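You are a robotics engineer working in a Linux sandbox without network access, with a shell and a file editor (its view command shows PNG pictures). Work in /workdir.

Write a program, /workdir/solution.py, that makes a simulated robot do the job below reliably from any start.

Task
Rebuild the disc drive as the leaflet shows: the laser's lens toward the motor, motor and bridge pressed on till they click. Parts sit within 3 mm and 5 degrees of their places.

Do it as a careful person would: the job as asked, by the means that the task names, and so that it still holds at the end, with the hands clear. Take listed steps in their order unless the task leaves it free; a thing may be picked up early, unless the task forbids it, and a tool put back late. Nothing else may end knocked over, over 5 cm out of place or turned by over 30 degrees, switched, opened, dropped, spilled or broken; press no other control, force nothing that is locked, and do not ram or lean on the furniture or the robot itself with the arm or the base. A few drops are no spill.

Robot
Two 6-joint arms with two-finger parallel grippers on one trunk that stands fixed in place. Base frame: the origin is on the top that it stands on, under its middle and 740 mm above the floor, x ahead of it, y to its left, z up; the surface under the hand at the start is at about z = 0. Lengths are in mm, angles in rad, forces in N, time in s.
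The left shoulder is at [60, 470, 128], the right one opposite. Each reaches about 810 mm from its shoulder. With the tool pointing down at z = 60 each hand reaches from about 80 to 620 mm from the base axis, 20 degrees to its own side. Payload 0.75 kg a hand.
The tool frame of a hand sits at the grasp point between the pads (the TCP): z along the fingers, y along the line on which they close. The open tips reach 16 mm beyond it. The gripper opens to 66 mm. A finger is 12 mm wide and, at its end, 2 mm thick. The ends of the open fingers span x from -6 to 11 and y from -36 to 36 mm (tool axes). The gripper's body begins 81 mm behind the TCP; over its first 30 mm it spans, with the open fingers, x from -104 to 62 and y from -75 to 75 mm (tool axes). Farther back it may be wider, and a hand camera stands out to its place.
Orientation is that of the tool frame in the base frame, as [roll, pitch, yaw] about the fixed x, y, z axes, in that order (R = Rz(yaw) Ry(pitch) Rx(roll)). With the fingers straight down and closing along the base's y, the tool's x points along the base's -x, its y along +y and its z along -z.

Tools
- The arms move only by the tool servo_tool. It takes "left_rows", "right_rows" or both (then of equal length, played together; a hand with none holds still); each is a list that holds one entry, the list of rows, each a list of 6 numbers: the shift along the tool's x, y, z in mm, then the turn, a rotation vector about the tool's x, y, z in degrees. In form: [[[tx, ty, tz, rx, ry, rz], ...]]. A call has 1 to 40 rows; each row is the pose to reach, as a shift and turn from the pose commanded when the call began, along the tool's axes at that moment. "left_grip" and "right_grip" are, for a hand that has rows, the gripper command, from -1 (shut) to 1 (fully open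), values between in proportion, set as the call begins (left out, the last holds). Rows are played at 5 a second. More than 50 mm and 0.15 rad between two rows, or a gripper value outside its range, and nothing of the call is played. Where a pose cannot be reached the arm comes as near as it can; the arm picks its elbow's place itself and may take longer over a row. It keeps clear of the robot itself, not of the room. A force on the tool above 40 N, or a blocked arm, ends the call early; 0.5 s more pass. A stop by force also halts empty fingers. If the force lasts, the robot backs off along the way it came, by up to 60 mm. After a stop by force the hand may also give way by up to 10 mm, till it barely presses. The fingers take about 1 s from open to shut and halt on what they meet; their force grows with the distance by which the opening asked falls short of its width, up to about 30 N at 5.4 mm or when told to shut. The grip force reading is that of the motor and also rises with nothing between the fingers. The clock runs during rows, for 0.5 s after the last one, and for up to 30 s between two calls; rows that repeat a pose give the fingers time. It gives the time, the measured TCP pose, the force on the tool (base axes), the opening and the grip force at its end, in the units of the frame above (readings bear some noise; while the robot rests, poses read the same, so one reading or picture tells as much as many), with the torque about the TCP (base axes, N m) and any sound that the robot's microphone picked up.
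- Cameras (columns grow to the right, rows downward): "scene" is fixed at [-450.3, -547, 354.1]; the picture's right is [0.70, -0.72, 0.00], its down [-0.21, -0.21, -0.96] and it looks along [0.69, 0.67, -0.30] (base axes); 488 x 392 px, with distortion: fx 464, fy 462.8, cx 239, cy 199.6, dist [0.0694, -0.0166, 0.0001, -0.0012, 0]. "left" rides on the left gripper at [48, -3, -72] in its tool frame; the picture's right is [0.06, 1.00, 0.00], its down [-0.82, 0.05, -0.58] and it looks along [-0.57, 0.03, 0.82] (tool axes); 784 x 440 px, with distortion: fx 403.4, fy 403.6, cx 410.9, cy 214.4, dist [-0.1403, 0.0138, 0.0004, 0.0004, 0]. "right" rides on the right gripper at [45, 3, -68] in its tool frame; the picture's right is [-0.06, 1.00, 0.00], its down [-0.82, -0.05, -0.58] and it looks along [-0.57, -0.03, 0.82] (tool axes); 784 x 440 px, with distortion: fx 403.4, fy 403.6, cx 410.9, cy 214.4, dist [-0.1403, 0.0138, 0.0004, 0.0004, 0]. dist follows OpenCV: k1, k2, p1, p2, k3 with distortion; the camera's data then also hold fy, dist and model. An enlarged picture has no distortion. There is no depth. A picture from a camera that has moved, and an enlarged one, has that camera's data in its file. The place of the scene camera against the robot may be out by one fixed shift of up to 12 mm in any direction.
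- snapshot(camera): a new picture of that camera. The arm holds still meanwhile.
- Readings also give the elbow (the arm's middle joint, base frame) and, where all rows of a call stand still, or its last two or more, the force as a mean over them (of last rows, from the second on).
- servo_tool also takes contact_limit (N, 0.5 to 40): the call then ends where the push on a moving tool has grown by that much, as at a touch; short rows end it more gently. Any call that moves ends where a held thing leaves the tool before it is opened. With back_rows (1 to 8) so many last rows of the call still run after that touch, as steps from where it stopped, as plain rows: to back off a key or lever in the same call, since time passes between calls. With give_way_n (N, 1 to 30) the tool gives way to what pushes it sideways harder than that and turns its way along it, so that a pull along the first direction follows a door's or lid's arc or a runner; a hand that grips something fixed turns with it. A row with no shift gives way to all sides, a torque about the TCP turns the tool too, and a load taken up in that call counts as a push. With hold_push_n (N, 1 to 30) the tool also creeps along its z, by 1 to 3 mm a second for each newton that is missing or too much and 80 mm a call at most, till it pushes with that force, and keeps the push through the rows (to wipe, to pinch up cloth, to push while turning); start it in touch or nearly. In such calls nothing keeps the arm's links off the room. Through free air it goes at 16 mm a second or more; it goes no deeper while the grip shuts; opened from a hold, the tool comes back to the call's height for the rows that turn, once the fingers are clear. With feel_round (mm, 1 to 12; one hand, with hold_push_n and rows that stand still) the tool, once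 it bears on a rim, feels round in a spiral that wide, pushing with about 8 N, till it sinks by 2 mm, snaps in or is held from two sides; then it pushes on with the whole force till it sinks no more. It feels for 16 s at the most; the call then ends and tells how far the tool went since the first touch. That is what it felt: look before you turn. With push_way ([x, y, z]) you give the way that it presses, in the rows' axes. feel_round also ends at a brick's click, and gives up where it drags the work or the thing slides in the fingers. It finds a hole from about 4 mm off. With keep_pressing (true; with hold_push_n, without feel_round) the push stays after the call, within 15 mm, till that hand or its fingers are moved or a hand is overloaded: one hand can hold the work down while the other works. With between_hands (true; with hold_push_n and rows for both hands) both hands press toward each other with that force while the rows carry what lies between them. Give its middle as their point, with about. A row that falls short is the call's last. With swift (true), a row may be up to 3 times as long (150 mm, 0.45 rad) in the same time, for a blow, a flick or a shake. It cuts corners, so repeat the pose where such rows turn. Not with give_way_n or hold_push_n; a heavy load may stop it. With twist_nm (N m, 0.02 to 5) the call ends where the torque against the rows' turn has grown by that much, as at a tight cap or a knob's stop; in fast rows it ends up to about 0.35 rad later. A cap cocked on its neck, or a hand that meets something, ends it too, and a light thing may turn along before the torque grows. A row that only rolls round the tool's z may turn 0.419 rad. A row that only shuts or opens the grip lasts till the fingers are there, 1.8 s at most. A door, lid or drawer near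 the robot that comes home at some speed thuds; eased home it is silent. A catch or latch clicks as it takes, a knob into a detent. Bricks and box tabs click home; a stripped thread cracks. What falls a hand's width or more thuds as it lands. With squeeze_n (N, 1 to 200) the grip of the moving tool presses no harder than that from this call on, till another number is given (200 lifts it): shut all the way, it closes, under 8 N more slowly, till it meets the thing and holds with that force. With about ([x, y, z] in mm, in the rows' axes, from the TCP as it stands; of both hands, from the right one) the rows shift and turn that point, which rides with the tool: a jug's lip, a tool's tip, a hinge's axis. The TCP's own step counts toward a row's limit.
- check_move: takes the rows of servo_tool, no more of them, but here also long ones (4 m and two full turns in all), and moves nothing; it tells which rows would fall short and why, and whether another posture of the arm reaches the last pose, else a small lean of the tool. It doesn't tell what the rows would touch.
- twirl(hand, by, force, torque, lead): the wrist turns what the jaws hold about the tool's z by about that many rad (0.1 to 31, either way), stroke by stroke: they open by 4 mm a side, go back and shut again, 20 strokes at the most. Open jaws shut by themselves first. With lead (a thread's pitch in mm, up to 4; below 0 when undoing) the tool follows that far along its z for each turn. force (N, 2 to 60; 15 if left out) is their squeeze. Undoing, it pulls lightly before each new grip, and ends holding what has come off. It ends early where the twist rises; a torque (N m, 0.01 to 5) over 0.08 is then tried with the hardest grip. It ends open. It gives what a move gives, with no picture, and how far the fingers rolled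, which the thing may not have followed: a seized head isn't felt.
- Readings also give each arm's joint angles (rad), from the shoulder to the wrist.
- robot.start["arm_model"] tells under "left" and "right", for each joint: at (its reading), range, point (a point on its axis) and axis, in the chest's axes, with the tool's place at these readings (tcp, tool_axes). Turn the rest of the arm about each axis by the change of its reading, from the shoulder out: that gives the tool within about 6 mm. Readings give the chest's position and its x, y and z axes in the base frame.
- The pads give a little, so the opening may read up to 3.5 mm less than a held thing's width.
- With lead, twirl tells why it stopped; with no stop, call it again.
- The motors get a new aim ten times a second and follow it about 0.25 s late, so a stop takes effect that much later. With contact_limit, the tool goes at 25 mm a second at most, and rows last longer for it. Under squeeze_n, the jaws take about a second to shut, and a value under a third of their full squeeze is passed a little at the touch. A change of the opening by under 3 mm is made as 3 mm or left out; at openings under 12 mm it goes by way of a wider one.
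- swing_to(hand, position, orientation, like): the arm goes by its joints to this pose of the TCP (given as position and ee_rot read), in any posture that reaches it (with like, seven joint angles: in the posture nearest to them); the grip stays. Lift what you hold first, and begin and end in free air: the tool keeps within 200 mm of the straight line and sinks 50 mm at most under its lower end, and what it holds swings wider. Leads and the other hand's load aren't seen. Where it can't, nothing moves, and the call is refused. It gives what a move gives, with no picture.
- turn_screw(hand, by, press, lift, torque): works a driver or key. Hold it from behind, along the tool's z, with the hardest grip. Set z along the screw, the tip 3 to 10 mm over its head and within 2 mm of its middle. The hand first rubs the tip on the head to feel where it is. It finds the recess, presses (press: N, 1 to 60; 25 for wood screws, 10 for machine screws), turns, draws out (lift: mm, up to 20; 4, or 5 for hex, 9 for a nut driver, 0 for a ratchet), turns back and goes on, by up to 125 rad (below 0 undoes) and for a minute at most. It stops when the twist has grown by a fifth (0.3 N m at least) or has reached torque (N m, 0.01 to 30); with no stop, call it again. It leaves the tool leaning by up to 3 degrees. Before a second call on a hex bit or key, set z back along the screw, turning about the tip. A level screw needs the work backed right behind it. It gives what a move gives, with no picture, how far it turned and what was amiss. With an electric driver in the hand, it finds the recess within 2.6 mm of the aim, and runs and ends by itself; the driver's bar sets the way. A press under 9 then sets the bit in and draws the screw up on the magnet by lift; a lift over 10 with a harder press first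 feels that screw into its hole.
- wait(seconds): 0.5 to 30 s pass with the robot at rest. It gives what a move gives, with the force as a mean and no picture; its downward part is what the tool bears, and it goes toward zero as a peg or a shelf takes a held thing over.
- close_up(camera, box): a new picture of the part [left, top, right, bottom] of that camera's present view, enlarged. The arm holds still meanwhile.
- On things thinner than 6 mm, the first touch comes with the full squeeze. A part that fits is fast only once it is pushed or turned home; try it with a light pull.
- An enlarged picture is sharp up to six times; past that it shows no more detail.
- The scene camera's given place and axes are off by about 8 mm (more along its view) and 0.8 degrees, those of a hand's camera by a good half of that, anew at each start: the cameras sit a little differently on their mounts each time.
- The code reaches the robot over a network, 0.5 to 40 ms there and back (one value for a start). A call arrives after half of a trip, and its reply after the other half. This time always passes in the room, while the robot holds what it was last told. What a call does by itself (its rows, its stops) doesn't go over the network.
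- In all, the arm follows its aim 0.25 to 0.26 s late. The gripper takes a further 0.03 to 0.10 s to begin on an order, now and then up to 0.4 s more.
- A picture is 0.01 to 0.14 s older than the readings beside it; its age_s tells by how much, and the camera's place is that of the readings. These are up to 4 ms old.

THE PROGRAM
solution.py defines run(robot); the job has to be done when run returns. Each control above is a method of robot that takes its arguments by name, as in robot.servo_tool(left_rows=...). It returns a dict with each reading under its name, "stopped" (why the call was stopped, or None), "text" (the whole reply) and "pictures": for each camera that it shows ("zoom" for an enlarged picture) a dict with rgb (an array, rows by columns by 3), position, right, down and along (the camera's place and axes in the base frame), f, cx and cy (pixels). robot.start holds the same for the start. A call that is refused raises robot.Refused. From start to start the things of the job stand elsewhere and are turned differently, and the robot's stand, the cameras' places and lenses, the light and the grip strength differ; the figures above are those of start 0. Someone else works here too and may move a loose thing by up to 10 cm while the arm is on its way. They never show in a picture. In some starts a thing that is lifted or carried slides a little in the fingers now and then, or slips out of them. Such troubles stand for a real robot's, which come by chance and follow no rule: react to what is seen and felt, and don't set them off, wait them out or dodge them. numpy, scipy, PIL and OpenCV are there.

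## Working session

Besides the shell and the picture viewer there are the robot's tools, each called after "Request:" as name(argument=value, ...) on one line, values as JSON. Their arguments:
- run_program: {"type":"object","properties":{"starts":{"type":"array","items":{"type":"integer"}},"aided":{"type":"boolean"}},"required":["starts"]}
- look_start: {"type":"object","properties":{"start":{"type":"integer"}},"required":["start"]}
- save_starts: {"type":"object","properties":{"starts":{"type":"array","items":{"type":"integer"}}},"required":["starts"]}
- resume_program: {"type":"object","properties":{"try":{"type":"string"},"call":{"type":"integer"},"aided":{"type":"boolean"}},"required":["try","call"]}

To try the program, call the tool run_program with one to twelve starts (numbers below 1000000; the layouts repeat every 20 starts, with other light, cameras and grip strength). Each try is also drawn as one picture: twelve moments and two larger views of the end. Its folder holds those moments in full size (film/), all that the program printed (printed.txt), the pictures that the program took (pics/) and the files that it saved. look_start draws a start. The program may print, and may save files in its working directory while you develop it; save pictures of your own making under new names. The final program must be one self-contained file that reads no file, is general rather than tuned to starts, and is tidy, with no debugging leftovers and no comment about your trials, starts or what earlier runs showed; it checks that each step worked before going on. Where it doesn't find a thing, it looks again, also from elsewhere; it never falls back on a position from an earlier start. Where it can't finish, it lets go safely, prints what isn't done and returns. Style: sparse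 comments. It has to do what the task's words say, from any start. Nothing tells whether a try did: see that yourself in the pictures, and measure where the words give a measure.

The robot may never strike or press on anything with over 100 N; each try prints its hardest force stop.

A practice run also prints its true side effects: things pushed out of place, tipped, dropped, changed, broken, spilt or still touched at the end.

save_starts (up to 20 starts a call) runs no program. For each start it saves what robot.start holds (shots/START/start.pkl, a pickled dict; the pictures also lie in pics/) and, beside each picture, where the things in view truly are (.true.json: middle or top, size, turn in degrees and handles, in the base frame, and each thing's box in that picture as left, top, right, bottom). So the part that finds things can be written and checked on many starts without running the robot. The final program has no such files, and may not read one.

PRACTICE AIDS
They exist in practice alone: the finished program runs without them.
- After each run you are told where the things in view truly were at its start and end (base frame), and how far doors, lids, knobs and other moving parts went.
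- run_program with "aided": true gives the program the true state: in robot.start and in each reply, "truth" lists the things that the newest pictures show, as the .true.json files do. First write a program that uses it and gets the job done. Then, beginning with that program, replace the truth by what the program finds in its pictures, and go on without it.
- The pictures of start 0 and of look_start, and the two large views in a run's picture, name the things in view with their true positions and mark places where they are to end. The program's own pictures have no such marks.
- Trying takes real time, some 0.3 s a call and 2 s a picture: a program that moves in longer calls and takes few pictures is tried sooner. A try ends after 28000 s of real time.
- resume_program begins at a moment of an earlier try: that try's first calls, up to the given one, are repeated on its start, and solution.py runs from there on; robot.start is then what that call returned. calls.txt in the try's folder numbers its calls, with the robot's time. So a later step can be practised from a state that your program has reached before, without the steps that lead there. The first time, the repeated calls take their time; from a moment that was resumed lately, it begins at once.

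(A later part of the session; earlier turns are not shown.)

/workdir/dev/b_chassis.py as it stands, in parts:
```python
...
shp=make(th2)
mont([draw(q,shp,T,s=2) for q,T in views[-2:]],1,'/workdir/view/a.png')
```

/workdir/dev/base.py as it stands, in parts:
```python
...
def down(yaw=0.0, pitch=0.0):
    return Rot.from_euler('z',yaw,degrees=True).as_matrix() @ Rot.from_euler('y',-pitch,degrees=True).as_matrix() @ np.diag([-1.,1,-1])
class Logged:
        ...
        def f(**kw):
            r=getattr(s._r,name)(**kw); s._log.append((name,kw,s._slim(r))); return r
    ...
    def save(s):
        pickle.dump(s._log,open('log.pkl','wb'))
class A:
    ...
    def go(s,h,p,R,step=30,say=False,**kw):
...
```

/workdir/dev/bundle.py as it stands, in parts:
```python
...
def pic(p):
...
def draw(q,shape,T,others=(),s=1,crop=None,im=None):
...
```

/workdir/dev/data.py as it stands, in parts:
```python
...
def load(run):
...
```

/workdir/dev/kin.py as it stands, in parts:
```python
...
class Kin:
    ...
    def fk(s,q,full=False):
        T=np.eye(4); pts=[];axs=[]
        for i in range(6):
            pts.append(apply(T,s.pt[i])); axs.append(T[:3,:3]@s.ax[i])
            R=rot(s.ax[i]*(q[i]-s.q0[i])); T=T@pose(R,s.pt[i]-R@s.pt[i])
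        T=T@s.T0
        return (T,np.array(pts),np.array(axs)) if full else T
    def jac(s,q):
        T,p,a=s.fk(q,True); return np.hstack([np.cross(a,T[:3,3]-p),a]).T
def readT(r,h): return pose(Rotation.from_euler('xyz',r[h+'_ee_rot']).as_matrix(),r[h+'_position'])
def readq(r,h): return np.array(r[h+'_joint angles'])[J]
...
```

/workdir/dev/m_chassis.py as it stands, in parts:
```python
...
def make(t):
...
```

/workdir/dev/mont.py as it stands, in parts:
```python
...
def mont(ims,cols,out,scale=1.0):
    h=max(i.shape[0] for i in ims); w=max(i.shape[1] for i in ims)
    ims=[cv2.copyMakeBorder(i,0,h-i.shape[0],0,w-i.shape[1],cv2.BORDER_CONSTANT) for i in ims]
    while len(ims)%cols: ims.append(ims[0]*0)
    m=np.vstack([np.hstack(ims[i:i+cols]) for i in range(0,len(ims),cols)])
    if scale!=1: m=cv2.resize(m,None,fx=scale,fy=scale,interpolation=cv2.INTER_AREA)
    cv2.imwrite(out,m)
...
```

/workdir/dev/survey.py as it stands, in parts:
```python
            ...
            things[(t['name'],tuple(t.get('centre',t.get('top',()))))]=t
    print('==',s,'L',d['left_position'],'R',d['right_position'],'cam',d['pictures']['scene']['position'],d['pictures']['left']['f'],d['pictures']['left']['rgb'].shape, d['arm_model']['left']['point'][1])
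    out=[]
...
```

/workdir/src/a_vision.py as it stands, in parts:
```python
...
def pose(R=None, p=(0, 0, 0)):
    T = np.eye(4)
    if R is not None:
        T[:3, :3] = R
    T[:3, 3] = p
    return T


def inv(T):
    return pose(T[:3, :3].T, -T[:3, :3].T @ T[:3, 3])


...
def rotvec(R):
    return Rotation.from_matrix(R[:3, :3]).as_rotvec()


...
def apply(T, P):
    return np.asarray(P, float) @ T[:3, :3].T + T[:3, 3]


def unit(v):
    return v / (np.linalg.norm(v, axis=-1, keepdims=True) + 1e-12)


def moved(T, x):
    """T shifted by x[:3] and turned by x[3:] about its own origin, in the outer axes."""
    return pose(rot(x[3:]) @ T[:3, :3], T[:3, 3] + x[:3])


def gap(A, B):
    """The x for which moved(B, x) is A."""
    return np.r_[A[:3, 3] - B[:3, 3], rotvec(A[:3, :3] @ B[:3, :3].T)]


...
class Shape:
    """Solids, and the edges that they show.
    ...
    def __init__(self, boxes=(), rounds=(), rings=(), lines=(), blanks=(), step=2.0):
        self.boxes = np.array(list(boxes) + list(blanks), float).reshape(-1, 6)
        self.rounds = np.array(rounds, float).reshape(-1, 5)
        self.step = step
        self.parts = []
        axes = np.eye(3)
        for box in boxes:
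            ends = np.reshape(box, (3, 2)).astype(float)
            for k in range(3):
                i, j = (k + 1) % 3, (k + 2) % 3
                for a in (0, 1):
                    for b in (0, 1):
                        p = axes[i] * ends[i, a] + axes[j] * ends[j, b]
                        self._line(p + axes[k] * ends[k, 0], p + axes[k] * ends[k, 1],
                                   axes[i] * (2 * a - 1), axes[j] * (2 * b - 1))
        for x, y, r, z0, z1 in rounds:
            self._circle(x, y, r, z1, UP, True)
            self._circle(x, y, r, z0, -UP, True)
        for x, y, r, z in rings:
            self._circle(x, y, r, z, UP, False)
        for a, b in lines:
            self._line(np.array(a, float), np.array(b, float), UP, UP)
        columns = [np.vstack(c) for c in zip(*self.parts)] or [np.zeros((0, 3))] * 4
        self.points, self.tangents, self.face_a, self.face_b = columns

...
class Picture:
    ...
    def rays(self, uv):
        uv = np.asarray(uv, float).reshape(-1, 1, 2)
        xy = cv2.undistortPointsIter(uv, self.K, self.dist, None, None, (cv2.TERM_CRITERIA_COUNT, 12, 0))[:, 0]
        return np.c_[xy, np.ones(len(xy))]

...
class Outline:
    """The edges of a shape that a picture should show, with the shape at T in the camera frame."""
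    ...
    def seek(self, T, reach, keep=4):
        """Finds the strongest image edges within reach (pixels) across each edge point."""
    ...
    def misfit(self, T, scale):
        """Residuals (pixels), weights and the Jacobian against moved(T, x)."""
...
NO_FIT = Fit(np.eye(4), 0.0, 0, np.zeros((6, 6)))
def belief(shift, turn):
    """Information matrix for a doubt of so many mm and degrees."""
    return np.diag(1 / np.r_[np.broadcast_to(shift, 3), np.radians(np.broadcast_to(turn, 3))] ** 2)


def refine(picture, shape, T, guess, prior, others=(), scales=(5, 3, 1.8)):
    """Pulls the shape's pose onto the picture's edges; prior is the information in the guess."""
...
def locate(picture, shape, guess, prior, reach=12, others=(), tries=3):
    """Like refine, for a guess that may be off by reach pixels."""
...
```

```bash
cd /workdir; cat dev/base.py > solution.py; cat >> solution.py <<'E'
def run(robot):
    robot=Logged(robot)
    try:
        a=A(robot); h='right'
        a.go('left',[320,250,220],down(0))
        a.go(h,[270,-10,120],down(60)); a.go(h,[270,-10,75],down(60))
        def step(d,n=2,pic=False):
            a.last=robot.servo_tool(right_rows=[[[float(x) for x in d]]*n])
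            if pic: robot.snapshot(camera=h)
        for k in range(3): step([0]*6,pic=True)
        for ax in range(3):
            e=np.eye(6)[ax]
            for s in [1]*6+[-1]*10+[1]*4: step(e*s,pic=True)
        for ax in range(3,6):
            e=np.eye(6)[ax]
            for s in [1]*3+[-1]*5+[1]*2: step(e*s*0.7,pic=True)
        for k in range(3): robot.wait(seconds=2)
        for g in (0.5,0,-0.5,-1,1):
            robot.servo_tool(right_rows=[[[0]*6]*5],right_grip=g); robot.snapshot(camera=h)
        for g in (0.5,0,-0.5,-1,1):
            robot.servo_tool(left_rows=[[[0]*6]*5],left_grip=g); robot.snapshot(camera='left')
    finally:
        robot.save()
E
```

```text
(no output)
```

Request:
run_program(starts=[3])

```text
start 3: the program ran to its end; ended at 123 s after 212 calls; force stops 0; side effects: none; picture: runs/005_start3/film.png
truly, at the start (base frame, mm): rubber damper middle [237.0, -231.0, 14.0], turned 133.0 degrees; rubber damper middle [441.0, -252.0, 7.0], turned -79.0 degrees; rubber damper middle [73.0, -256.0, 6.0], turned -98.0 degrees; rubber damper middle [165.0, -306.0, 14.0], turned -69.0 degrees; laser deck middle [225.0, 208.0, 22.0], turned -90.0 degrees; laser block middle [370.0, -347.0, 16.0], turned 26.0 degrees; large gear middle [292.0, -171.0, 17.0], turned 79.0 degrees; small gear middle [305.0, -359.0, 17.0], turned 90.0 degrees; disc clamp middle [170.0, 148.0, 19.0], turned -2.0 degrees; spindle motor middle [294.0, -288.0, 18.0], turned -5.0 degrees; clamp bridge middle [360.0, 198.0, 22.0], turned -90.0 degrees; drive chassis middle [275.0, -22.0, 34.0], turned -90.0 degrees; drive board middle [275.0, -22.0, 8.0], turned -90.0 degrees; drive leaflet middle [542.0, -22.0, 133.0], turned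 -90.0 degrees; yellow cloth middle [349.0, -513.0, 26.0], its own corners [[350.0, -531.0, 1.0], [341.0, -408.0, 1.0], [327.0, -593.0, 15.0], [370.0, -627.0, 1.0]], 20% lying open
truly, at the end (base frame, mm): rubber damper middle [237.0, -231.0, 14.0], turned 133.0 degrees; rubber damper middle [73.0, -256.0, 6.0], turned -98.0 degrees; rubber damper middle [165.0, -306.0, 14.0], turned -69.0 degrees; laser deck middle [225.0, 208.0, 22.0], turned -90.0 degrees; laser block middle [370.0, -347.0, 16.0], turned 26.0 degrees; large gear middle [292.0, -171.0, 17.0], turned 79.0 degrees; small gear middle [305.0, -359.0, 17.0], turned 90.0 degrees; disc clamp middle [170.0, 148.0, 19.0], turned -2.0 degrees; spindle motor middle [294.0, -288.0, 18.0], turned -5.0 degrees; clamp bridge middle [360.0, 198.0, 22.0], turned -90.0 degrees; drive chassis middle [275.0, -22.0, 34.0], turned -90.0 degrees; drive board middle [275.0, -22.0, 8.0], turned -90.0 degrees; drive leaflet middle [542.0, -22.0, 133.0], turned -90.0 degrees
```

```bash
cd /workdir/dev; cat > small.py <<'E'
from kin import *
from m_chassis import make
th,_,_=pickle.load(open('ch_fit.pkl','rb')); shp=make(th)
log,P=load('005'); W=pose(p=(275,-22,0)); st=log[0][2]; h='right'
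k=Kin(st['arm_model'][h],np.array([0,0,128.]))
corr=None; cmd=np.zeros(6); out=[]
for n,p in list(P.items())[:93]:
    q=pic(p); Tr=readT(p['read'],h); mount=inv(Tr)@q.given
    if corr is None:
        G=inv(moved(q.given,np.r_[5,-6,-3,np.radians([-1.3,3,-1.3])]))@W; f=locate(q,shp,G,belief(20,5),30); f=refine(q,shp,f.T,G,belief(20,5),scales=(8,5,3,1.8))
    else:
        G=inv(q.given@corr)@W; f=locate(q,shp,G,belief(20,5),8,tries=1)
    true=W@inv(f.T); corr=inv(q.given)@true; true=true@inv(mount)
    name,kw,r=log[p['call']-1]; cmd=cmd+kw['right_rows'][0][-1]
    if not out: R0,T0,q0=Tr,true,readq(r,h)
    a=inv(R0)@Tr; b=inv(T0)@true
    out.append(1)
    if len(out)<64 and len(out)%2==0 or len(out)>=64 and len(out)%2: print(cmd.round(1),'read',a[:3,3].round(1),np.degrees(rotvec(a)).round(1),'true-read',(b[:3,3]-a[:3,3]).round(1),np.degrees(rotvec(b)-rotvec(a)).round(1),((readq(r,h)-q0)*1000).round().astype(int),r['right_ft_force'],round(f.score,2))
E
python3 small.py
```

```text
[0. 0. 0. 0. 0. 0.] read [0.1 0.1 0.3] [ 0.   0.1 -0. ] true-read [ 0.  -0.1  0.1] [ 0. -0. -0.] [2 0 2 0 0 0] [0.7, 0.4, 2.1] 0.83
[1. 0. 0. 0. 0. 0.] read [0.4 0.2 0.7] [ 0.1  0.1 -0. ] true-read [-0.2 -0.3  0. ] [-0.  0.  0.] [ 2  0  2  0 -2  0] [0.2, -0.3, 2.8] 0.83
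[3. 0. 0. 0. 0. 0.] read [2.9 0.1 4.8] [ 0.1  0.6 -0. ] true-read [-0.3 -0.3  0.2] [-0. -0.  0.] [ 2  1 16  0 -7  0] [1.8, 4.9, 1.4] 0.82
[5. 0. 0. 0. 0. 0.] read [ 6.1 -0.1  9.3] [ 0.1  1.1 -0. ] true-read [-0.8 -0.4  0.1] [ 0.  -0.   0.1] [  2   0  32   0 -14   2] [3.0, 6.9, 0.9] 0.81
[5. 0. 0. 0. 0. 0.] read [ 6.9 -0.2 10.3] [ 0.2  1.3 -0. ] true-read [-0.6 -0.6  0.1] [ 0.  -0.   0.1] [  2   0  37   0 -16   2] [1.5, 4.0, -1.3] 0.82
[3. 0. 0. 0. 0. 0.] read [5.6 0.1 8.3] [ 0.1  1.  -0.1] true-read [-0.6 -0.3  0.2] [0.  0.  0.1] [  2   0  32   0 -14   0] [-1.7, -5.1, -1.8] 0.83
[1. 0. 0. 0. 0. 0.] read [3.7 0.1 5.6] [ 0.1  0.7 -0.1] true-read [-0.3 -0.3  0. ] [0.  0.  0.1] [  2   0  21   0 -10   0] [-2.8, -6.5, -2.2] 0.82
[-1.  0.  0.  0.  0.  0.] read [0.7 0.3 3.4] [ 0.1  0.3 -0.1] true-read [-0.3 -0.2  0.2] [0. 0. 0.] [ 2  3  6  0 -5  0] [-3.1, -7.5, -0.7] 0.82
[-3.  0.  0.  0.  0.  0.] read [-1.3  0.8  2.5] [ 0.1  0.4 -0.1] true-read [-0.1  0.1 -0.2] [0. 0. 0.] [  2  10 -10   0   5   0] [-2.4, -4.4, -0.2] 0.83
[-3.  0.  0.  0.  0.  0.] read [-2.3  0.8  2.8] [ 0.1  0.4 -0.1] true-read [-0.3  0.  -0.1] [ 0.  0. -0.] [  2  15 -17   0   7   0] [-2.0, -3.6, 0.8] 0.83
[-1.  0.  0.  0.  0.  0.] read [-0.3  0.6  6.2] [ 0.1  0.8 -0.1] true-read [-0.4 -0.4 -0.2] [ 0. -0.  0.] [ 2 15 -7  0  4  0] [2.2, 5.5, 1.1] 0.83
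[0. 1. 0. 0. 0. 0.] read [1.  0.8 8. ] [ 0.1  1.  -0.1] true-read [-0.4 -0.5 -0. ] [0. 0. 0.] [ 2 15  0  0  0  0] [3.8, 5.7, 0.1] 0.82
[0. 3. 0. 0. 0. 0.] read [1.1 2.8 8.1] [ 0.1  1.  -0.1] true-read [-0.4 -0.4  0.2] [0.  0.  0.1] [ 7 15  0  0  0  4] [1.7, 2.3, 1.2] 0.82
[0. 5. 0. 0. 0. 0.] read [1.2 4.7 7.6] [ 0.1  1.  -0.1] true-read [-0.2 -0.3  0.2] [0. 0. 0.] [11 15  0  0  0  7] [-0.1, -1.7, -0.6] 0.81
[0. 5. 0. 0. 0. 0.] read [1.3 5.2 7.4] [ 0.1  1.  -0.1] true-read [-0.2 -0.3  0.2] [0. 0. 0.] [11 15  0  0  0  9] [0.5, -0.5, -0.7] 0.82
[0. 3. 0. 0. 0. 0.] read [1.3 5.2 7.4] [ 0.1  0.9 -0.2] true-read [-0.3 -0.4  0.2] [0. 0. 0.] [11 15  0  0  0  9] [1.0, 1.4, -0.5] 0.81
[0. 1. 0. 0. 0. 0.] read [1.3 3.6 7.5] [ 0.1  0.9 -0.2] true-read [-0.3 -0.4 -0. ] [0. 0. 0.] [ 9 14  2  0  0  4] [1.1, 4.2, 0.5] 0.82
[ 0. -1.  0.  0.  0.  0.] read [1.3 1.9 7.5] [ 0.1  0.9 -0.3] true-read [-0.2 -0.5  0. ] [0. 0. 0.] [ 6 14  2  0  0  0] [1.8, 3.9, 0.6] 0.82
[ 0. -3.  0.  0.  0.  0.] read [ 1.4 -0.2  7.9] [ 0.1  1.  -0.3] true-read [-0.5 -0.3 -0.1] [0. 0. 0.] [ 0 14  4  0 -2 -3] [2.2, 4.4, 0.3] 0.82
[ 0. -3.  0.  0.  0.  0.] read [ 1.5 -0.8  7.6] [ 0.1  1.  -0.3] true-read [-0.4 -0.1  0. ] [-0. -0.  0.] [ 0 14  4  0 -2 -5] [1.2, 2.4, -0.4] 0.82
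[ 0. -1.  0.  0.  0.  0.] read [ 1.5 -0.7  7.5] [ 0.1  0.9 -0.3] true-read [-0.4 -0.1  0. ] [-0. -0.  0.] [ 0 12  4  0 -2 -5] [1.5, 3.5, -0.5] 0.81
[0. 0. 1. 0. 0. 0.] read [ 1.6 -0.3  8.1] [ 0.1  0.9 -0.2] true-read [-0.5 -0.4 -0.1] [0.  0.  0.1] [ 0 12  7  0 -3 -3] [3.1, 4.9, 0.2] 0.82
[0. 0. 3. 0. 0. 0.] read [ 1.4 -0.2  8.1] [ 0.1  0.8 -0.2] true-read [-0.5 -0.4 -0.1] [0. 0. 0.] [ 0 12  7  0 -5 -3] [0.6, 1.4, 0.5] 0.83
[0. 0. 5. 0. 0. 0.] read [-0.2 -0.1  8.3] [ 0.1  0.4 -0.2] true-read [-0.4 -0.1 -0.1] [ 0. -0.  0.] [  0  12   7   0 -14  -1] [1.8, 2.5, 1.2] 0.83
[0. 0. 5. 0. 0. 0.] read [ 0.5 -0.1  9.6] [ 0.1  0.5 -0.2] true-read [-0.5 -0.5  0.1] [0.  0.  0.1] [  0  12  11   0 -16  -1] [1.2, 3.6, 1.5] 0.82
[0. 0. 3. 0. 0. 0.] read [ 0.9 -0.1  9.8] [ 0.1  0.6 -0.2] true-read [-0.5 -0.5  0.1] [0.  0.  0.1] [  0  12  12   0 -16  -1] [0.1, -1.1, -0.9] 0.81
[0. 0. 1. 0. 0. 0.] read [ 1.7 -0.1  9.2] [ 0.1  0.9 -0.2] true-read [-0.4 -0.4 -0.1] [-0.  -0.   0.1] [ 2 12 11  0 -7 -1] [-0.7, -1.7, -1.2] 0.82
[ 0.  0. -1.  0.  0.  0.] read [ 2.  -0.1  8.8] [ 0.2  1.  -0.2] true-read [-0.5 -0.1 -0. ] [0. 0. 0.] [ 2 12  9  0 -5 -1] [-0.5, -0.3, -1.9] 0.81
[ 0.  0. -3.  0.  0.  0.] read [2.6 0.1 7.3] [ 0.2  1.2 -0.2] true-read [-0.4 -0.4  0. ] [-0.  0.  0.] [ 2 12  6  0  4 -1] [-1.4, -3.8, -2.9] 0.81
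[ 0.  0. -3.  0.  0.  0.] read [2.6 0.  6.4] [ 0.2  1.2 -0.2] true-read [-0.2 -0.1  0.1] [-0.  0.  0.] [ 2 12  4  0  7 -1] [0.0, -1.0, -2.5] 0.82
[ 0.  0. -1.  0.  0.  0.] read [ 2.1 -0.   6.1] [ 0.2  1.2 -0.2] true-read [-0.2 -0.1  0. ] [-0. -0.  0.] [ 2 12  2  0  7 -1] [0.1, -1.5, -0.9] 0.82
[0.  0.  0.  1.4 0.  0. ] read [1.5 0.5 6. ] [ 1.1  0.8 -0.1] true-read [-0.3 -0.6  0.2] [0.  0.  0.1] [  9  12   2 -18   4  11] [-2.2, -3.9, -0.9] 0.82
[0.  0.  0.  1.4 0.  0. ] read [1.7 1.5 5.6] [ 1.6  0.8 -0.4] true-read [-0.5 -0.5  0.2] [0.1 0.  0.1] [ 14  12   0 -27   4  12] [-1.5, -2.0, -1.7] 0.82
[ 0.  0.  0. -0.  0.  0.] read [0.7 2.5 7.1] [ 0.2  0.6 -0.4] true-read [-0.5 -0.4  0.2] [0. 0. 0.] [ 7 12  6 -2 -9  0] [1.0, 3.4, -0.2] 0.82
[ 0.   0.   0.  -1.4  0.   0. ] read [1.1 2.9 6.9] [-1.   0.7 -0.5] true-read [-0.4 -0.1 -0.1] [-0.  0. -0.] [ -1  10   7  20  -7 -15] [0.8, 2.0, -0.9] 0.82
[ 0.  0.  0. -0.  0.  0.] read [1.  0.3 7.1] [-0.   0.7 -0.5] true-read [-0.6 -0.3  0. ] [0. 0. 0.] [ 2 10  7  1 -7 -7] [0.9, 1.9, -0.6] 0.82
[ 0.   0.   0.  -0.   1.4  0. ] read [1.9 0.5 2.5] [ 0.   1.6 -0.5] true-read [-0.1  0.1 -0.2] [ 0.  0. -0.] [  0  15 -17   3  30  -8] [-3.5, -9.0, -0.5] 0.83
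[ 0.   0.   0.  -0.   1.4  0. ] read [0.2 0.6 3.5] [ 0.   1.7 -0.5] true-read [-0.2  0.1 -0.3] [ 0.  0. -0.] [  2  24 -28   3  33  -7] [2.5, 4.4, 1.9] 0.82
[ 0.  0.  0. -0. -0.  0.] read [ 1.2  1.  11.4] [-0.1  1.4 -0.5] true-read [-0.5 -0.5  0. ] [0.  0.  0.1] [ 2 24 -1  3  2 -7] [3.7, 7.0, -0.5] 0.82
[ 0.   0.   0.  -0.  -1.4  0. ] read [ 1.4  0.7 14.2] [-0.   0.2 -0.3] true-read [-0.7 -0.6  0.1] [-0.   0.   0.1] [  2  10  32   1 -40  -5] [4.7, 11.2, -0.9] 0.82
[ 0.  0.  0. -0. -0.  0.] read [3.1 0.5 9.8] [-0.   1.  -0.3] true-read [-0.5 -0.4  0. ] [0.  0.  0.1] [  2   8  18   1 -10  -5] [-1.0, -3.7, -2.1] 0.82
[ 0.   0.   0.  -0.  -0.   1.4] read [1.9 0.7 7.3] [0.  0.8 0.8] true-read [-0.3 -0.2 -0. ] [ 0. -0.  0.] [ 2  8 11  1 -7 16] [1.3, 3.9, 0.3] 0.82
[ 0.   0.   0.  -0.  -0.   1.4] read [1.9 0.7 7.2] [0.  0.7 1.4] true-read [-0.6 -0.2 -0.1] [ 0. -0.  0.] [ 2  8 11  1 -7 25] [-0.3, -1.3, -0.2] 0.82
[ 0.  0.  0. -0. -0. -0.] read [1.3 0.8 7.1] [0.  0.6 0.1] true-read [-0.3 -0.3 -0.1] [-0.  0.  0.] [ 2  8  9  1 -9  4] [2.1, 4.1, 1.7] 0.82
[ 0.   0.   0.  -0.  -0.  -1.4] read [2.1 0.5 6.8] [ 0.1  0.8 -1.4] true-read [-0.2 -0.1  0.1] [0.  0.  0.1] [  2   8   9   0  -3 -22] [-0.4, -0.7, -1.7] 0.82
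[ 0.  0.  0. -0. -0. -0.] read [2.  0.5 6.8] [ 0.1  0.8 -0.4] true-read [-0.4 -0.4 -0. ] [-0.  0.  0.] [ 2  8  9  0 -3 -5] [0.1, 0.7, 0.3] 0.82
```

```bash
cd /workdir/dev; cat >> kin.py <<'E'
def ik(k,T,q):
    q=np.array(q,float)
    for _ in range(20):
        e=gap(T,k.fk(q)); q=q+np.linalg.solve(k.jac(q),e)
        if np.abs(e).max()<1e-5: break
    return q
E
cat > hyst.py <<'E'
from kin import *
log,P=load('005'); st=log[0][2]; h='right'
k=Kin(st['arm_model'][h],np.array([0,0,128.]))
C=readT(st,h); rows=[]
for name,kw,r in log[1:]:
    if name=='servo_tool' and 'right_rows' in kw:
        d=np.array(kw['right_rows'][0][-1]); C=C@pose(rot(np.radians(d[3:])),d[:3])
    if 'right_position' in r:
        q=ik(k,readT(r,h),readq(r,h)); qc=ik(k,C,q); tau=k.jac(q).T@np.r_[np.array(r['right_ft_force'])/1000,r['right_ft_torque']]
        rows.append((q,qc,tau,readq(r,h)))
q,qc,tau,qr=[np.array(x) for x in zip(*rows)]
print((q[:3]-qc[:3])*1000, (qr-q).std(0)*1000)
W=600;H=420; ims=[]
for j in range(6):
    im=np.full((H,W,3),255,np.uint8); x=(qc[2:,j]-qc[2,j])*1000; y=(qc[2:,j]-q[2:,j])*1000
    x=np.arange(len(y))*6+10
    for g in range(-30,31,5): cv2.line(im,(0,H//2-g*8),(W,H//2-g*8),(220,220,220)); cv2.putText(im,str(g),(0,H//2-g*8),0,.35,(0,0,0))
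    dq=np.diff(q[1:,j])*1000
    for i in range(len(y)):
        cv2.circle(im,(int(x[i]),int(H//2-y[i]*8)),3,(0,160,0) if dq[i]>.7 else (0,0,255) if dq[i]<-.7 else (150,150,150),-1)
        if i: cv2.line(im,(int(x[i-1]),int(H//2-y[i-1]*8)),(int(x[i]),int(H//2-y[i]*8)),(120,120,120))
    ims.append(im)
    print(j,'kp',np.polyfit(qc[3:,j]-q[3:,j],tau[3:,j],1),np.corrcoef(qc[3:,j]-q[3:,j],tau[3:,j])[0,1])
mont(ims,2,'/workdir/view/a.png')
E
sed -i 's/^if __name__==.__main__.:/if 0:/' kin.py; python3 hyst.py
```

```text
[[  0.19  -0.27   0.71   0.    -0.44   0.19]
 [ -1.44 -12.53  12.48  -3.09   5.38   4.48]
 [ -2.64  -2.44 -13.44  -5.78  11.4    3.92]] [0.57 0.75 1.06 0.73 1.05 0.93]
0 kp [-26.78  -0.03] -0.2203296461211782
1 kp [2.07 0.03] 0.017769699368410715
2 kp [-168.49    0.72] -0.6922634725873571
3 kp [-6.73  0.03] -0.1267137079996793
4 kp [62.51  0.15] 0.3465399945015882
5 kp [-2.37 -0.  ] -0.283706769120152
```

View /workdir/view/a.png

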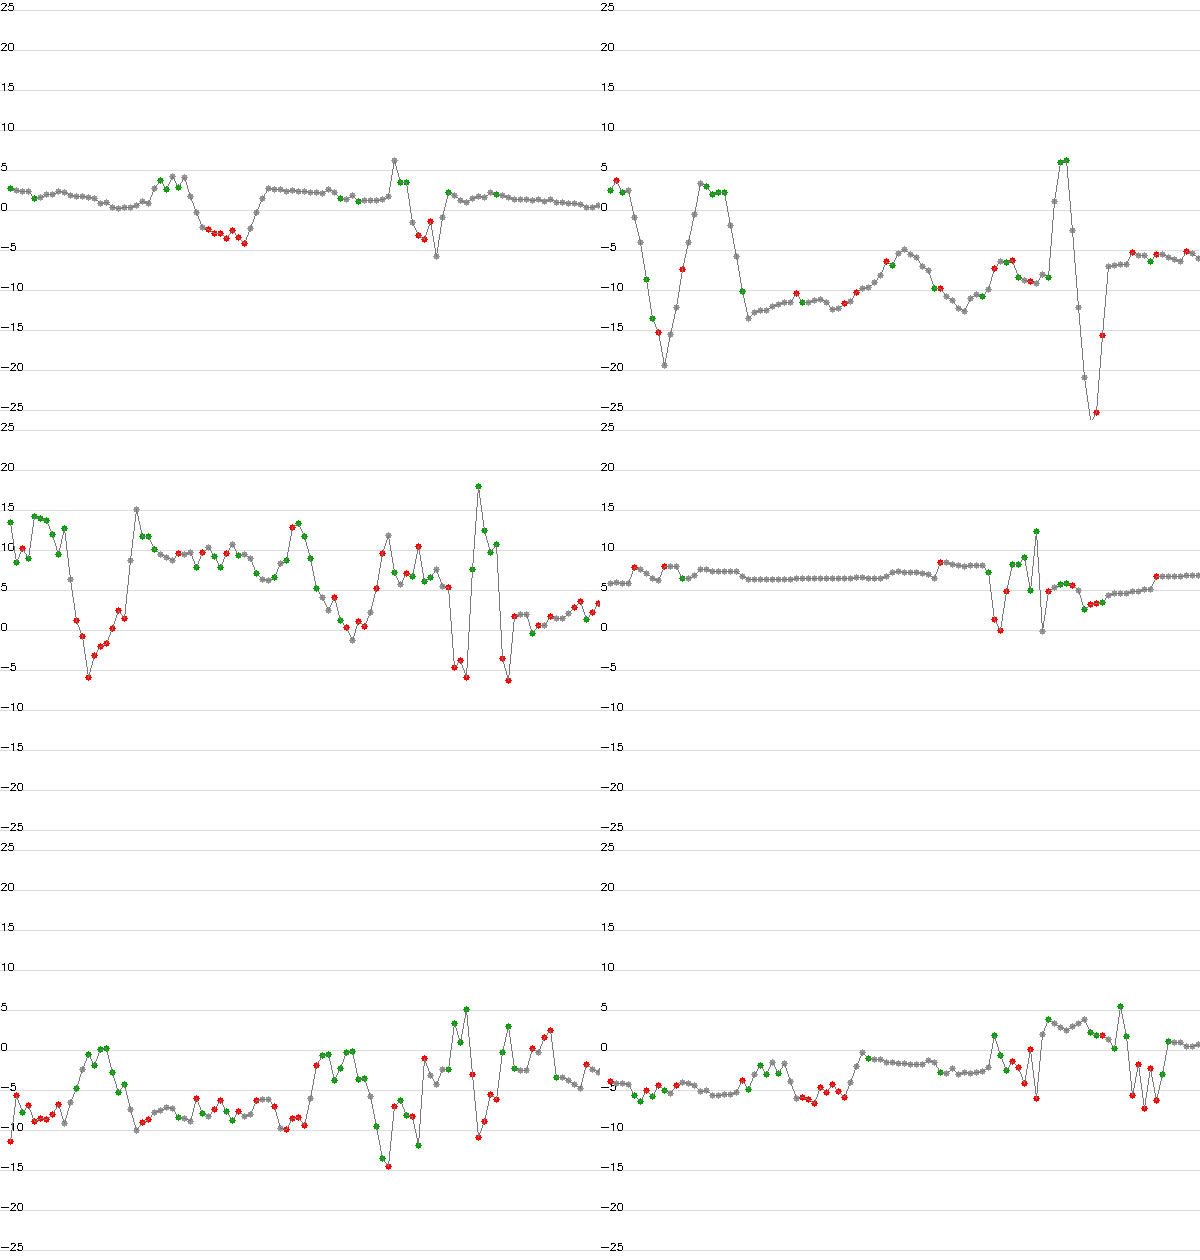

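```bash
cd /workdir/dev; python3 - <<'E'
from kin import *
log,P=load('005'); ks=list(P)[-10:]
ims=[]
for n in ks:
    p=P[n]; h=p['hand']; print(n,h,p['read'][h+'_opening'],p['read'][h+'_grasp_force'])
    im=(255*(rgb(p)[:,:,::-1]/255.)**0.5).astype(np.uint8); ims.append(im)
mont([ims[i] for i in (4,9,1,6,2,7,3,8)],2,'/workdir/view/a.png')
E
```

```text
211 right 49.9 0.1
214 right 33.0 0.0
216 right 17.0 0.1
218 right 0.0 26.3
221 right 65.9 0.1
223 left 49.9 0.0
225 left 33.0 0.1
227 left 17.0 0.0
230 left 0.0 25.7
232 left 65.9 0.0
```

View /workdir/view/a.png

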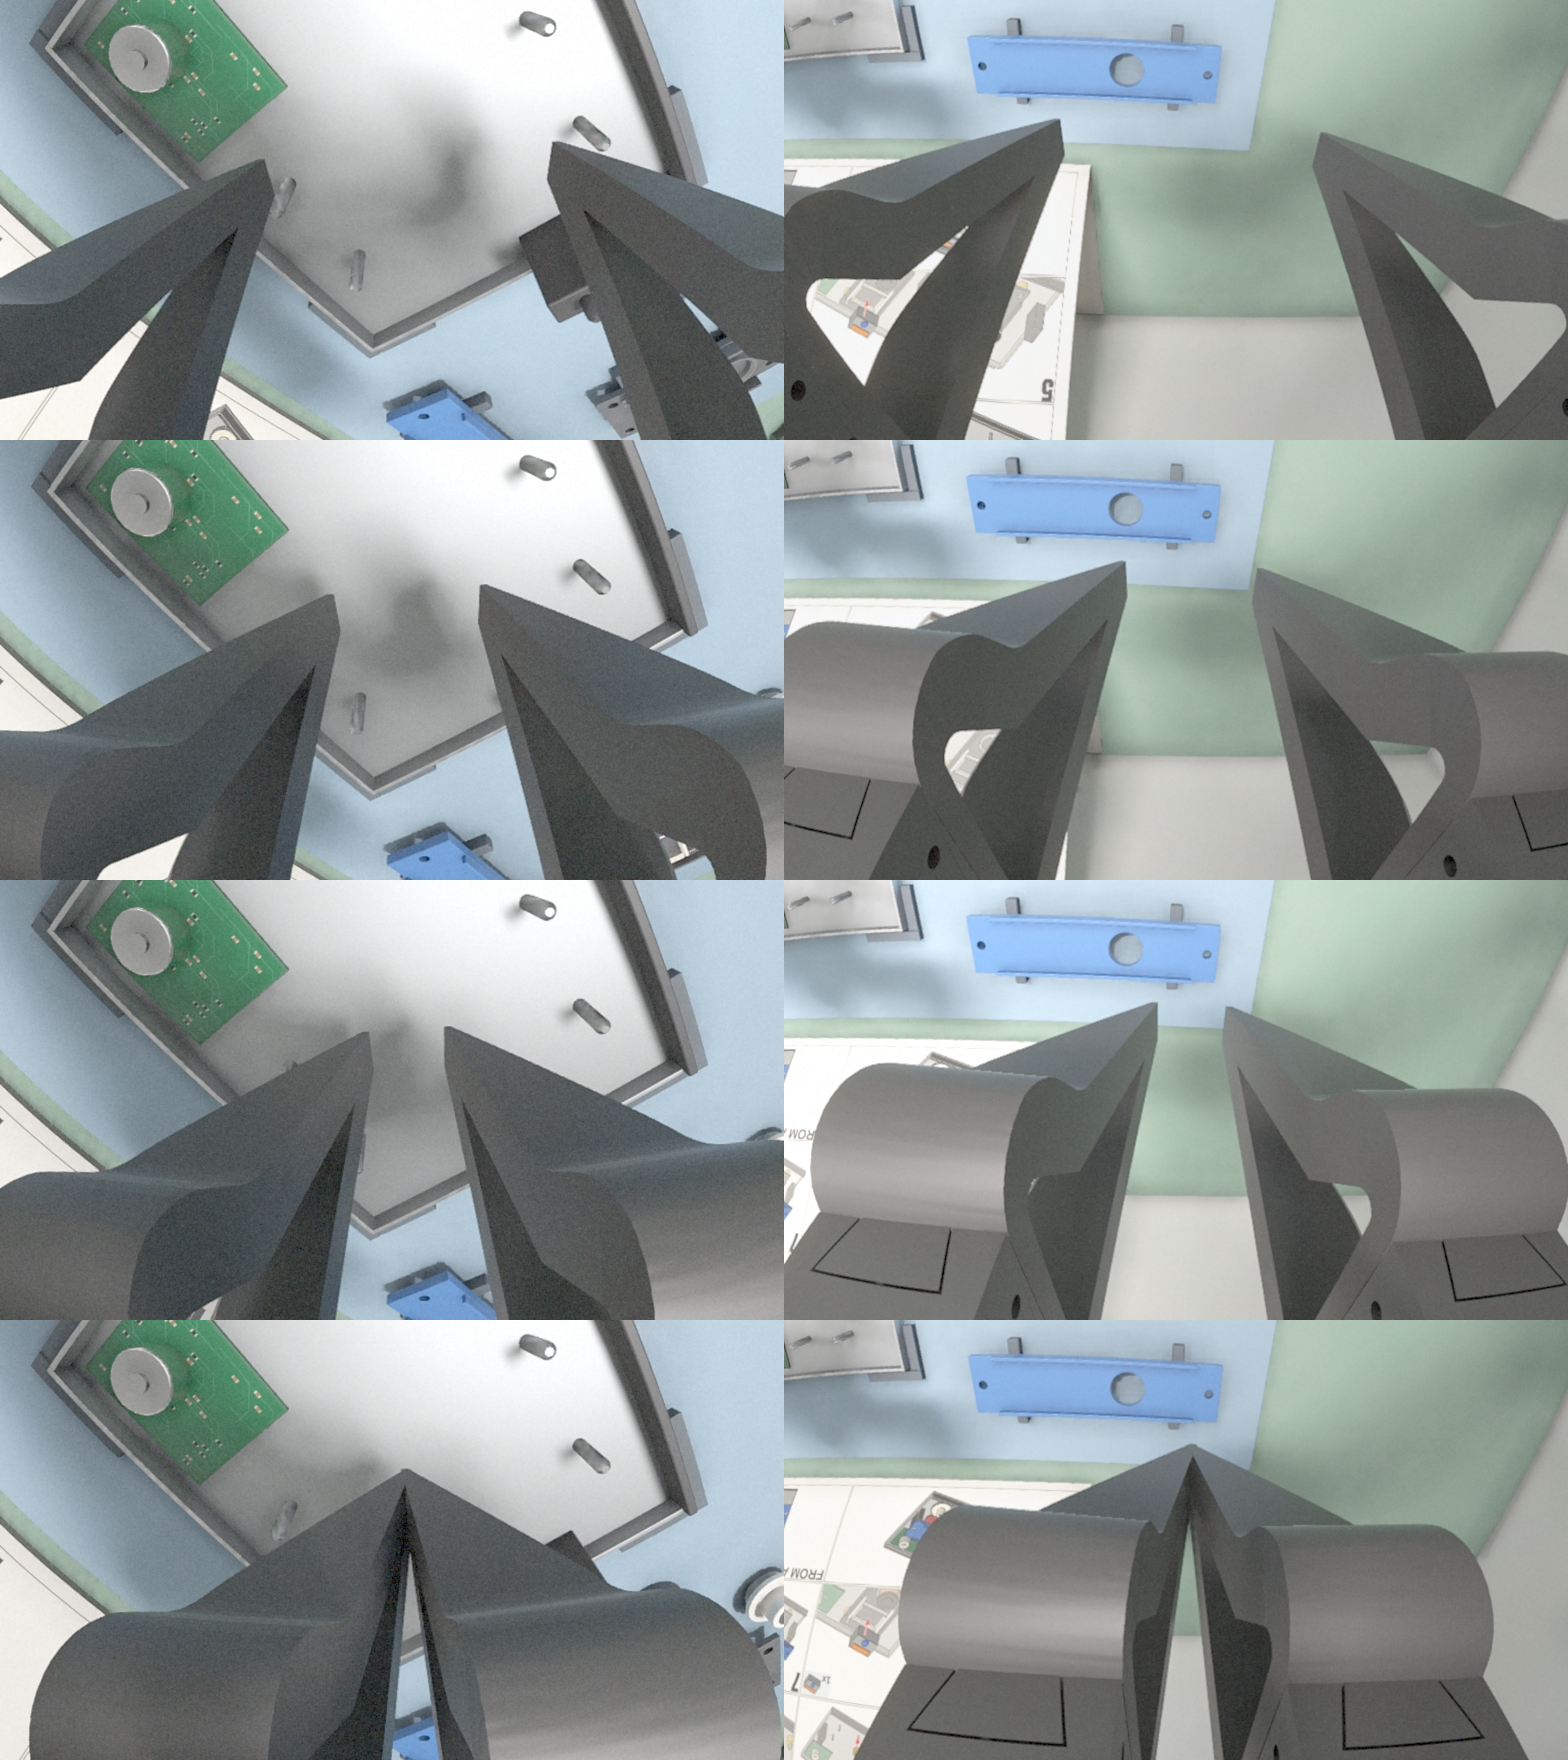

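```bash
cd /workdir/dev; sed -i 's/np.array(b, float), UP, UP)/np.array(b, float), UP, -UP)/' ../src/a_vision.py; cat > m_finger.py <<'E'
from kin import *
from scipy.optimize import least_squares
def lines(t,op):
    xa,xb,ya,yb,yo,zb,cx,cy,dx,dy=t
    L=[]
    for s in(-1,1):
        P=lambda x,y,z:np.array([x,s*(op/2+y),z])
        A,O,B=P(xa,ya,16),P(xa,yo,16),P(xb,yb,zb)
        L+=[(O,P(cx,cy,-14)),(A,B),(B,P(dx,dy,-34)),(A,O)]
    return L
if __name__=='__main__':
    log,P=load('005'); ks=list(P)[-10:]
    q=Picture({**P[ks[4]],'rgb':rgb(P[ks[4]])}); M=inv(readT(P[ks[4]]['read'],'right'))@q.given
    obs={65.9:[[(259,159),(0,277)],[(265,160),(273,195)],[(273,195),(203,440)],[(259,159),(265,160)],[(558,142),(784,220)],[(553,143),(548,178)],[(548,178),(645,440)],[(553,143),(558,142)]],
         33:[[(326,155),(82,294)],[(333,155),(340,191)],[(340,191),(291,440)],[(326,155),(333,155)],[(487,145),(700,270)],[(481,146),(479,180)],[(479,180),(557,440)],[(481,146),(487,145)]],
         17:[[(362,152),(125,288)],[(369,152),(373,188)],[(373,188),(335,440)],[(362,152),(369,152)],[(451,147),(690,262)],[(445,147),(445,182)],[(445,182),(497,440)],[(445,147),(451,147)]]}
    t0=np.array([6,-6,0,0,2,16,14,14,-16,3.])
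    def f(x):
        T=inv(moved(M,x[10:])); r=[]
        for op,o in obs.items():
            for (a,b),uv in zip(lines(x[:10],op),o):
                n=unit(np.cross(apply(T,a),apply(T,b))); r+=list(q.rays(uv)@n*400)
        return np.r_[r,(x[:10]-t0)*[.1,.1,.1,.1,.1,1,.01,.01,.01,.01],x[10:13]/3,np.degrees(x[13:])/.3]
    s=least_squares(f,np.r_[t0,np.zeros(6)],loss='soft_l1'); print(s.x,s.fun.round(1))
    t=s.x[:10]
    V=[]
    for h,kk in(('right',ks[:5]),('left',ks[5:])):
        g=[]
        for n in kk:
            if P[n]['read'][h+'_opening']<5: continue
            q=Picture({**P[n],'rgb':rgb(P[n])}); g.append((q,P[n]['read'][h+'_opening']))
        V.append([inv(readT(P[n]['read'],h))@q.given,g[::-1]])
    for s in range(20):
        d=pickle.load(open(f'../shots/{s}/start.pkl','rb'))
        for h in('left','right'):
            q=Picture(d['pictures'][h]); V.append([inv(readT(d,h))@q.given,[(q,65.9)]])
    pickle.dump((t,V),open('fing.pkl','wb'))
E
python3 m_finger.py; cat > b_finger.py <<'E'
from m_finger import *
t,V=pickle.load(open('fing.pkl','rb'))
for v in V:
    G=inv(v[0]); best=NO_FIT; q,op=v[1][0]; shp=Shape(lines=lines(t,op),step=1.0)
    for d in(-6,0,6):
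        f=locate(q,shp,moved(G,np.r_[0,0,d,0,0,0]),belief(6,.3),40,tries=2)
        if f.score: f=refine(q,shp,f.T,G,belief(6,.3),scales=(12,8,5,3,1.8))
        if f.score>best.score: best=f
    v.append(best.T); v.append(best.score)
print(np.array([v[3] for v in V]))
for scale in(6,4,3,2,2):
  for it in range(2):
    S=np.eye(10)*.01; g=np.zeros(10); keep=[]; S[5,5]+=1e4
    for v in V:
        G=inv(v[0]); T=v[2]; 
        # prior on the camera's place in the tool frame
        e=gap(inv(T),v[0]); Je=np.array([(gap(inv(moved(T,np.eye(6)[i]*1e-4)),v[0])-e)/1e-4 for i in range(6)]).T; Pm=belief(3.5,.3)
        A=Je.T@Pm@Je; b=Je.T@Pm@e; B=np.zeros((6,10)); sc=[]
        for q,op in v[1]:
            shp=Shape(lines=lines(t,op),step=1.0); o=Outline(q,shp,T); o.seek(T,scale+2); r,w,Jp=o.misfit(T,scale); Jt=np.zeros((len(r),10))
            for j in range(10):
                a=Shape(lines=lines(t+np.eye(10)[j]*1e-3,op),step=1.0).points
                if len(a)==len(shp.points): Jt[:,j]=(Jp[:,:3]*((a[o.index]-o.P)@T[:3,:3].T)).sum(1)/1e-3
            A=A+Jp.T@(Jp*w[:,None]); B+=Jp.T@(Jt*w[:,None]); b=b+Jp.T@(w*r); S+=Jt.T@(Jt*w[:,None]); g+=Jt.T@(w*r); sc.append(w.mean())
        Ai=np.linalg.inv(A); S-=B.T@Ai@B; g-=B.T@Ai@b; keep.append((Ai,B,b)); v[3]=np.mean(sc)
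    d=-np.linalg.solve(S,g); t=t+d
    for v,(Ai,B,b) in zip(V,keep): v[2]=moved(v[2],-Ai@(b+B@d))
print(t,np.sqrt(np.diag(np.linalg.inv(S)))); print(np.array([v[3] for v in V]))
E=np.array([gap(inv(v[2]),v[0]) for v in V]); E[:,3:]=np.degrees(E[:,3:]); print(E[:2],E.mean(0),E.std(0)); print(np.array([inv(v[2])[:3,3] for v in V]).std(0),np.array([v[0][:3,3] for v in V]).std(0))
pickle.dump((t,V),open('fing2.pkl','wb'))
mont([draw(V[i][1][k][0],Shape(lines=lines(t,V[i][1][k][1]),step=1.0),V[i][2],s=1) for i,k in((0,0),(0,1),(1,1),(int(np.argmin([v[3] for v in V])),0))],2,'/workdir/view/a.png')
E
time python3 b_finger.py
```

```text
[  6.87  -2.29   0.11   0.03   1.65  15.49  12.96  13.92 -20.81   5.24  -0.39   0.45   6.55  -0.01   0.    -0.  ] [  0.1   3.7  -0.7   0.7  -0.   -0.9   0.5  -1.    0.2   0.3  -0.2   0.3  -0.1  -0.8   0.5  -0.3   0.1 -10.6   0.7   0.2  -0.3  -0.8  -0.3  -0.7  -0.2  34.9  -0.3   0.5
  -0.2  -8.7   0.3  -0.4   0.2   0.6  -0.4   0.3   0.3   0.7   0.4  -0.    0.2  -0.7   0.1   0.5   0.1   3.6  -0.6  -0.3   0.1   0.4   0.    0.   -0.   -0.5  -0.   -0.
  -0.    0.   -0.1   0.2   2.2  -1.1   0.1  -0.2]
[0.8  0.88 0.9  0.76 0.87 0.9  0.88 0.88 0.89 0.88 0.87 0.88 0.86 0.9  0.89 0.88 0.87 0.83 0.87 0.88 0.89 0.88 0.89 0.88 0.89 0.89 0.89 0.89 0.88 0.87 0.88 0.89 0.89
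 0.86 0.84 0.89 0.89 0.87 0.88 0.89 0.88 0.88]
[  7.64  -2.06   0.09  -0.13   1.65  15.49  13.66  14.66 -20.14   4.94] [0.54 0.54 0.03 0.03 0.09 0.01 0.54 0.19 0.55 0.04]
[0.95 0.98 0.99 0.7  0.98 0.99 0.97 0.99 0.99 1.   0.97 0.99 0.97 0.99 0.99 0.99 0.97 0.93 0.98 0.99 0.99 0.99 0.99 0.98 0.99 0.99 0.99 0.99 0.99 0.98 0.99 0.84 0.98
 0.97 0.94 0.98 0.99 0.95 0.99 0.99 0.99 0.99]
[[ 0.13  1.4   6.16 -0.01  0.11  0.23]
 [-1.43  0.45 -7.95 -0.98  0.09 -0.25]] [ 0.    0.67 -0.69 -0.15 -0.01 -0.13] [3.92 2.02 4.17 0.3  0.24 0.46]
[3.63 3.8  3.82] [0.68 3.04 0.9 ]
real	0m9.888s
user	0m8.745s
sys	0m1.566s
```

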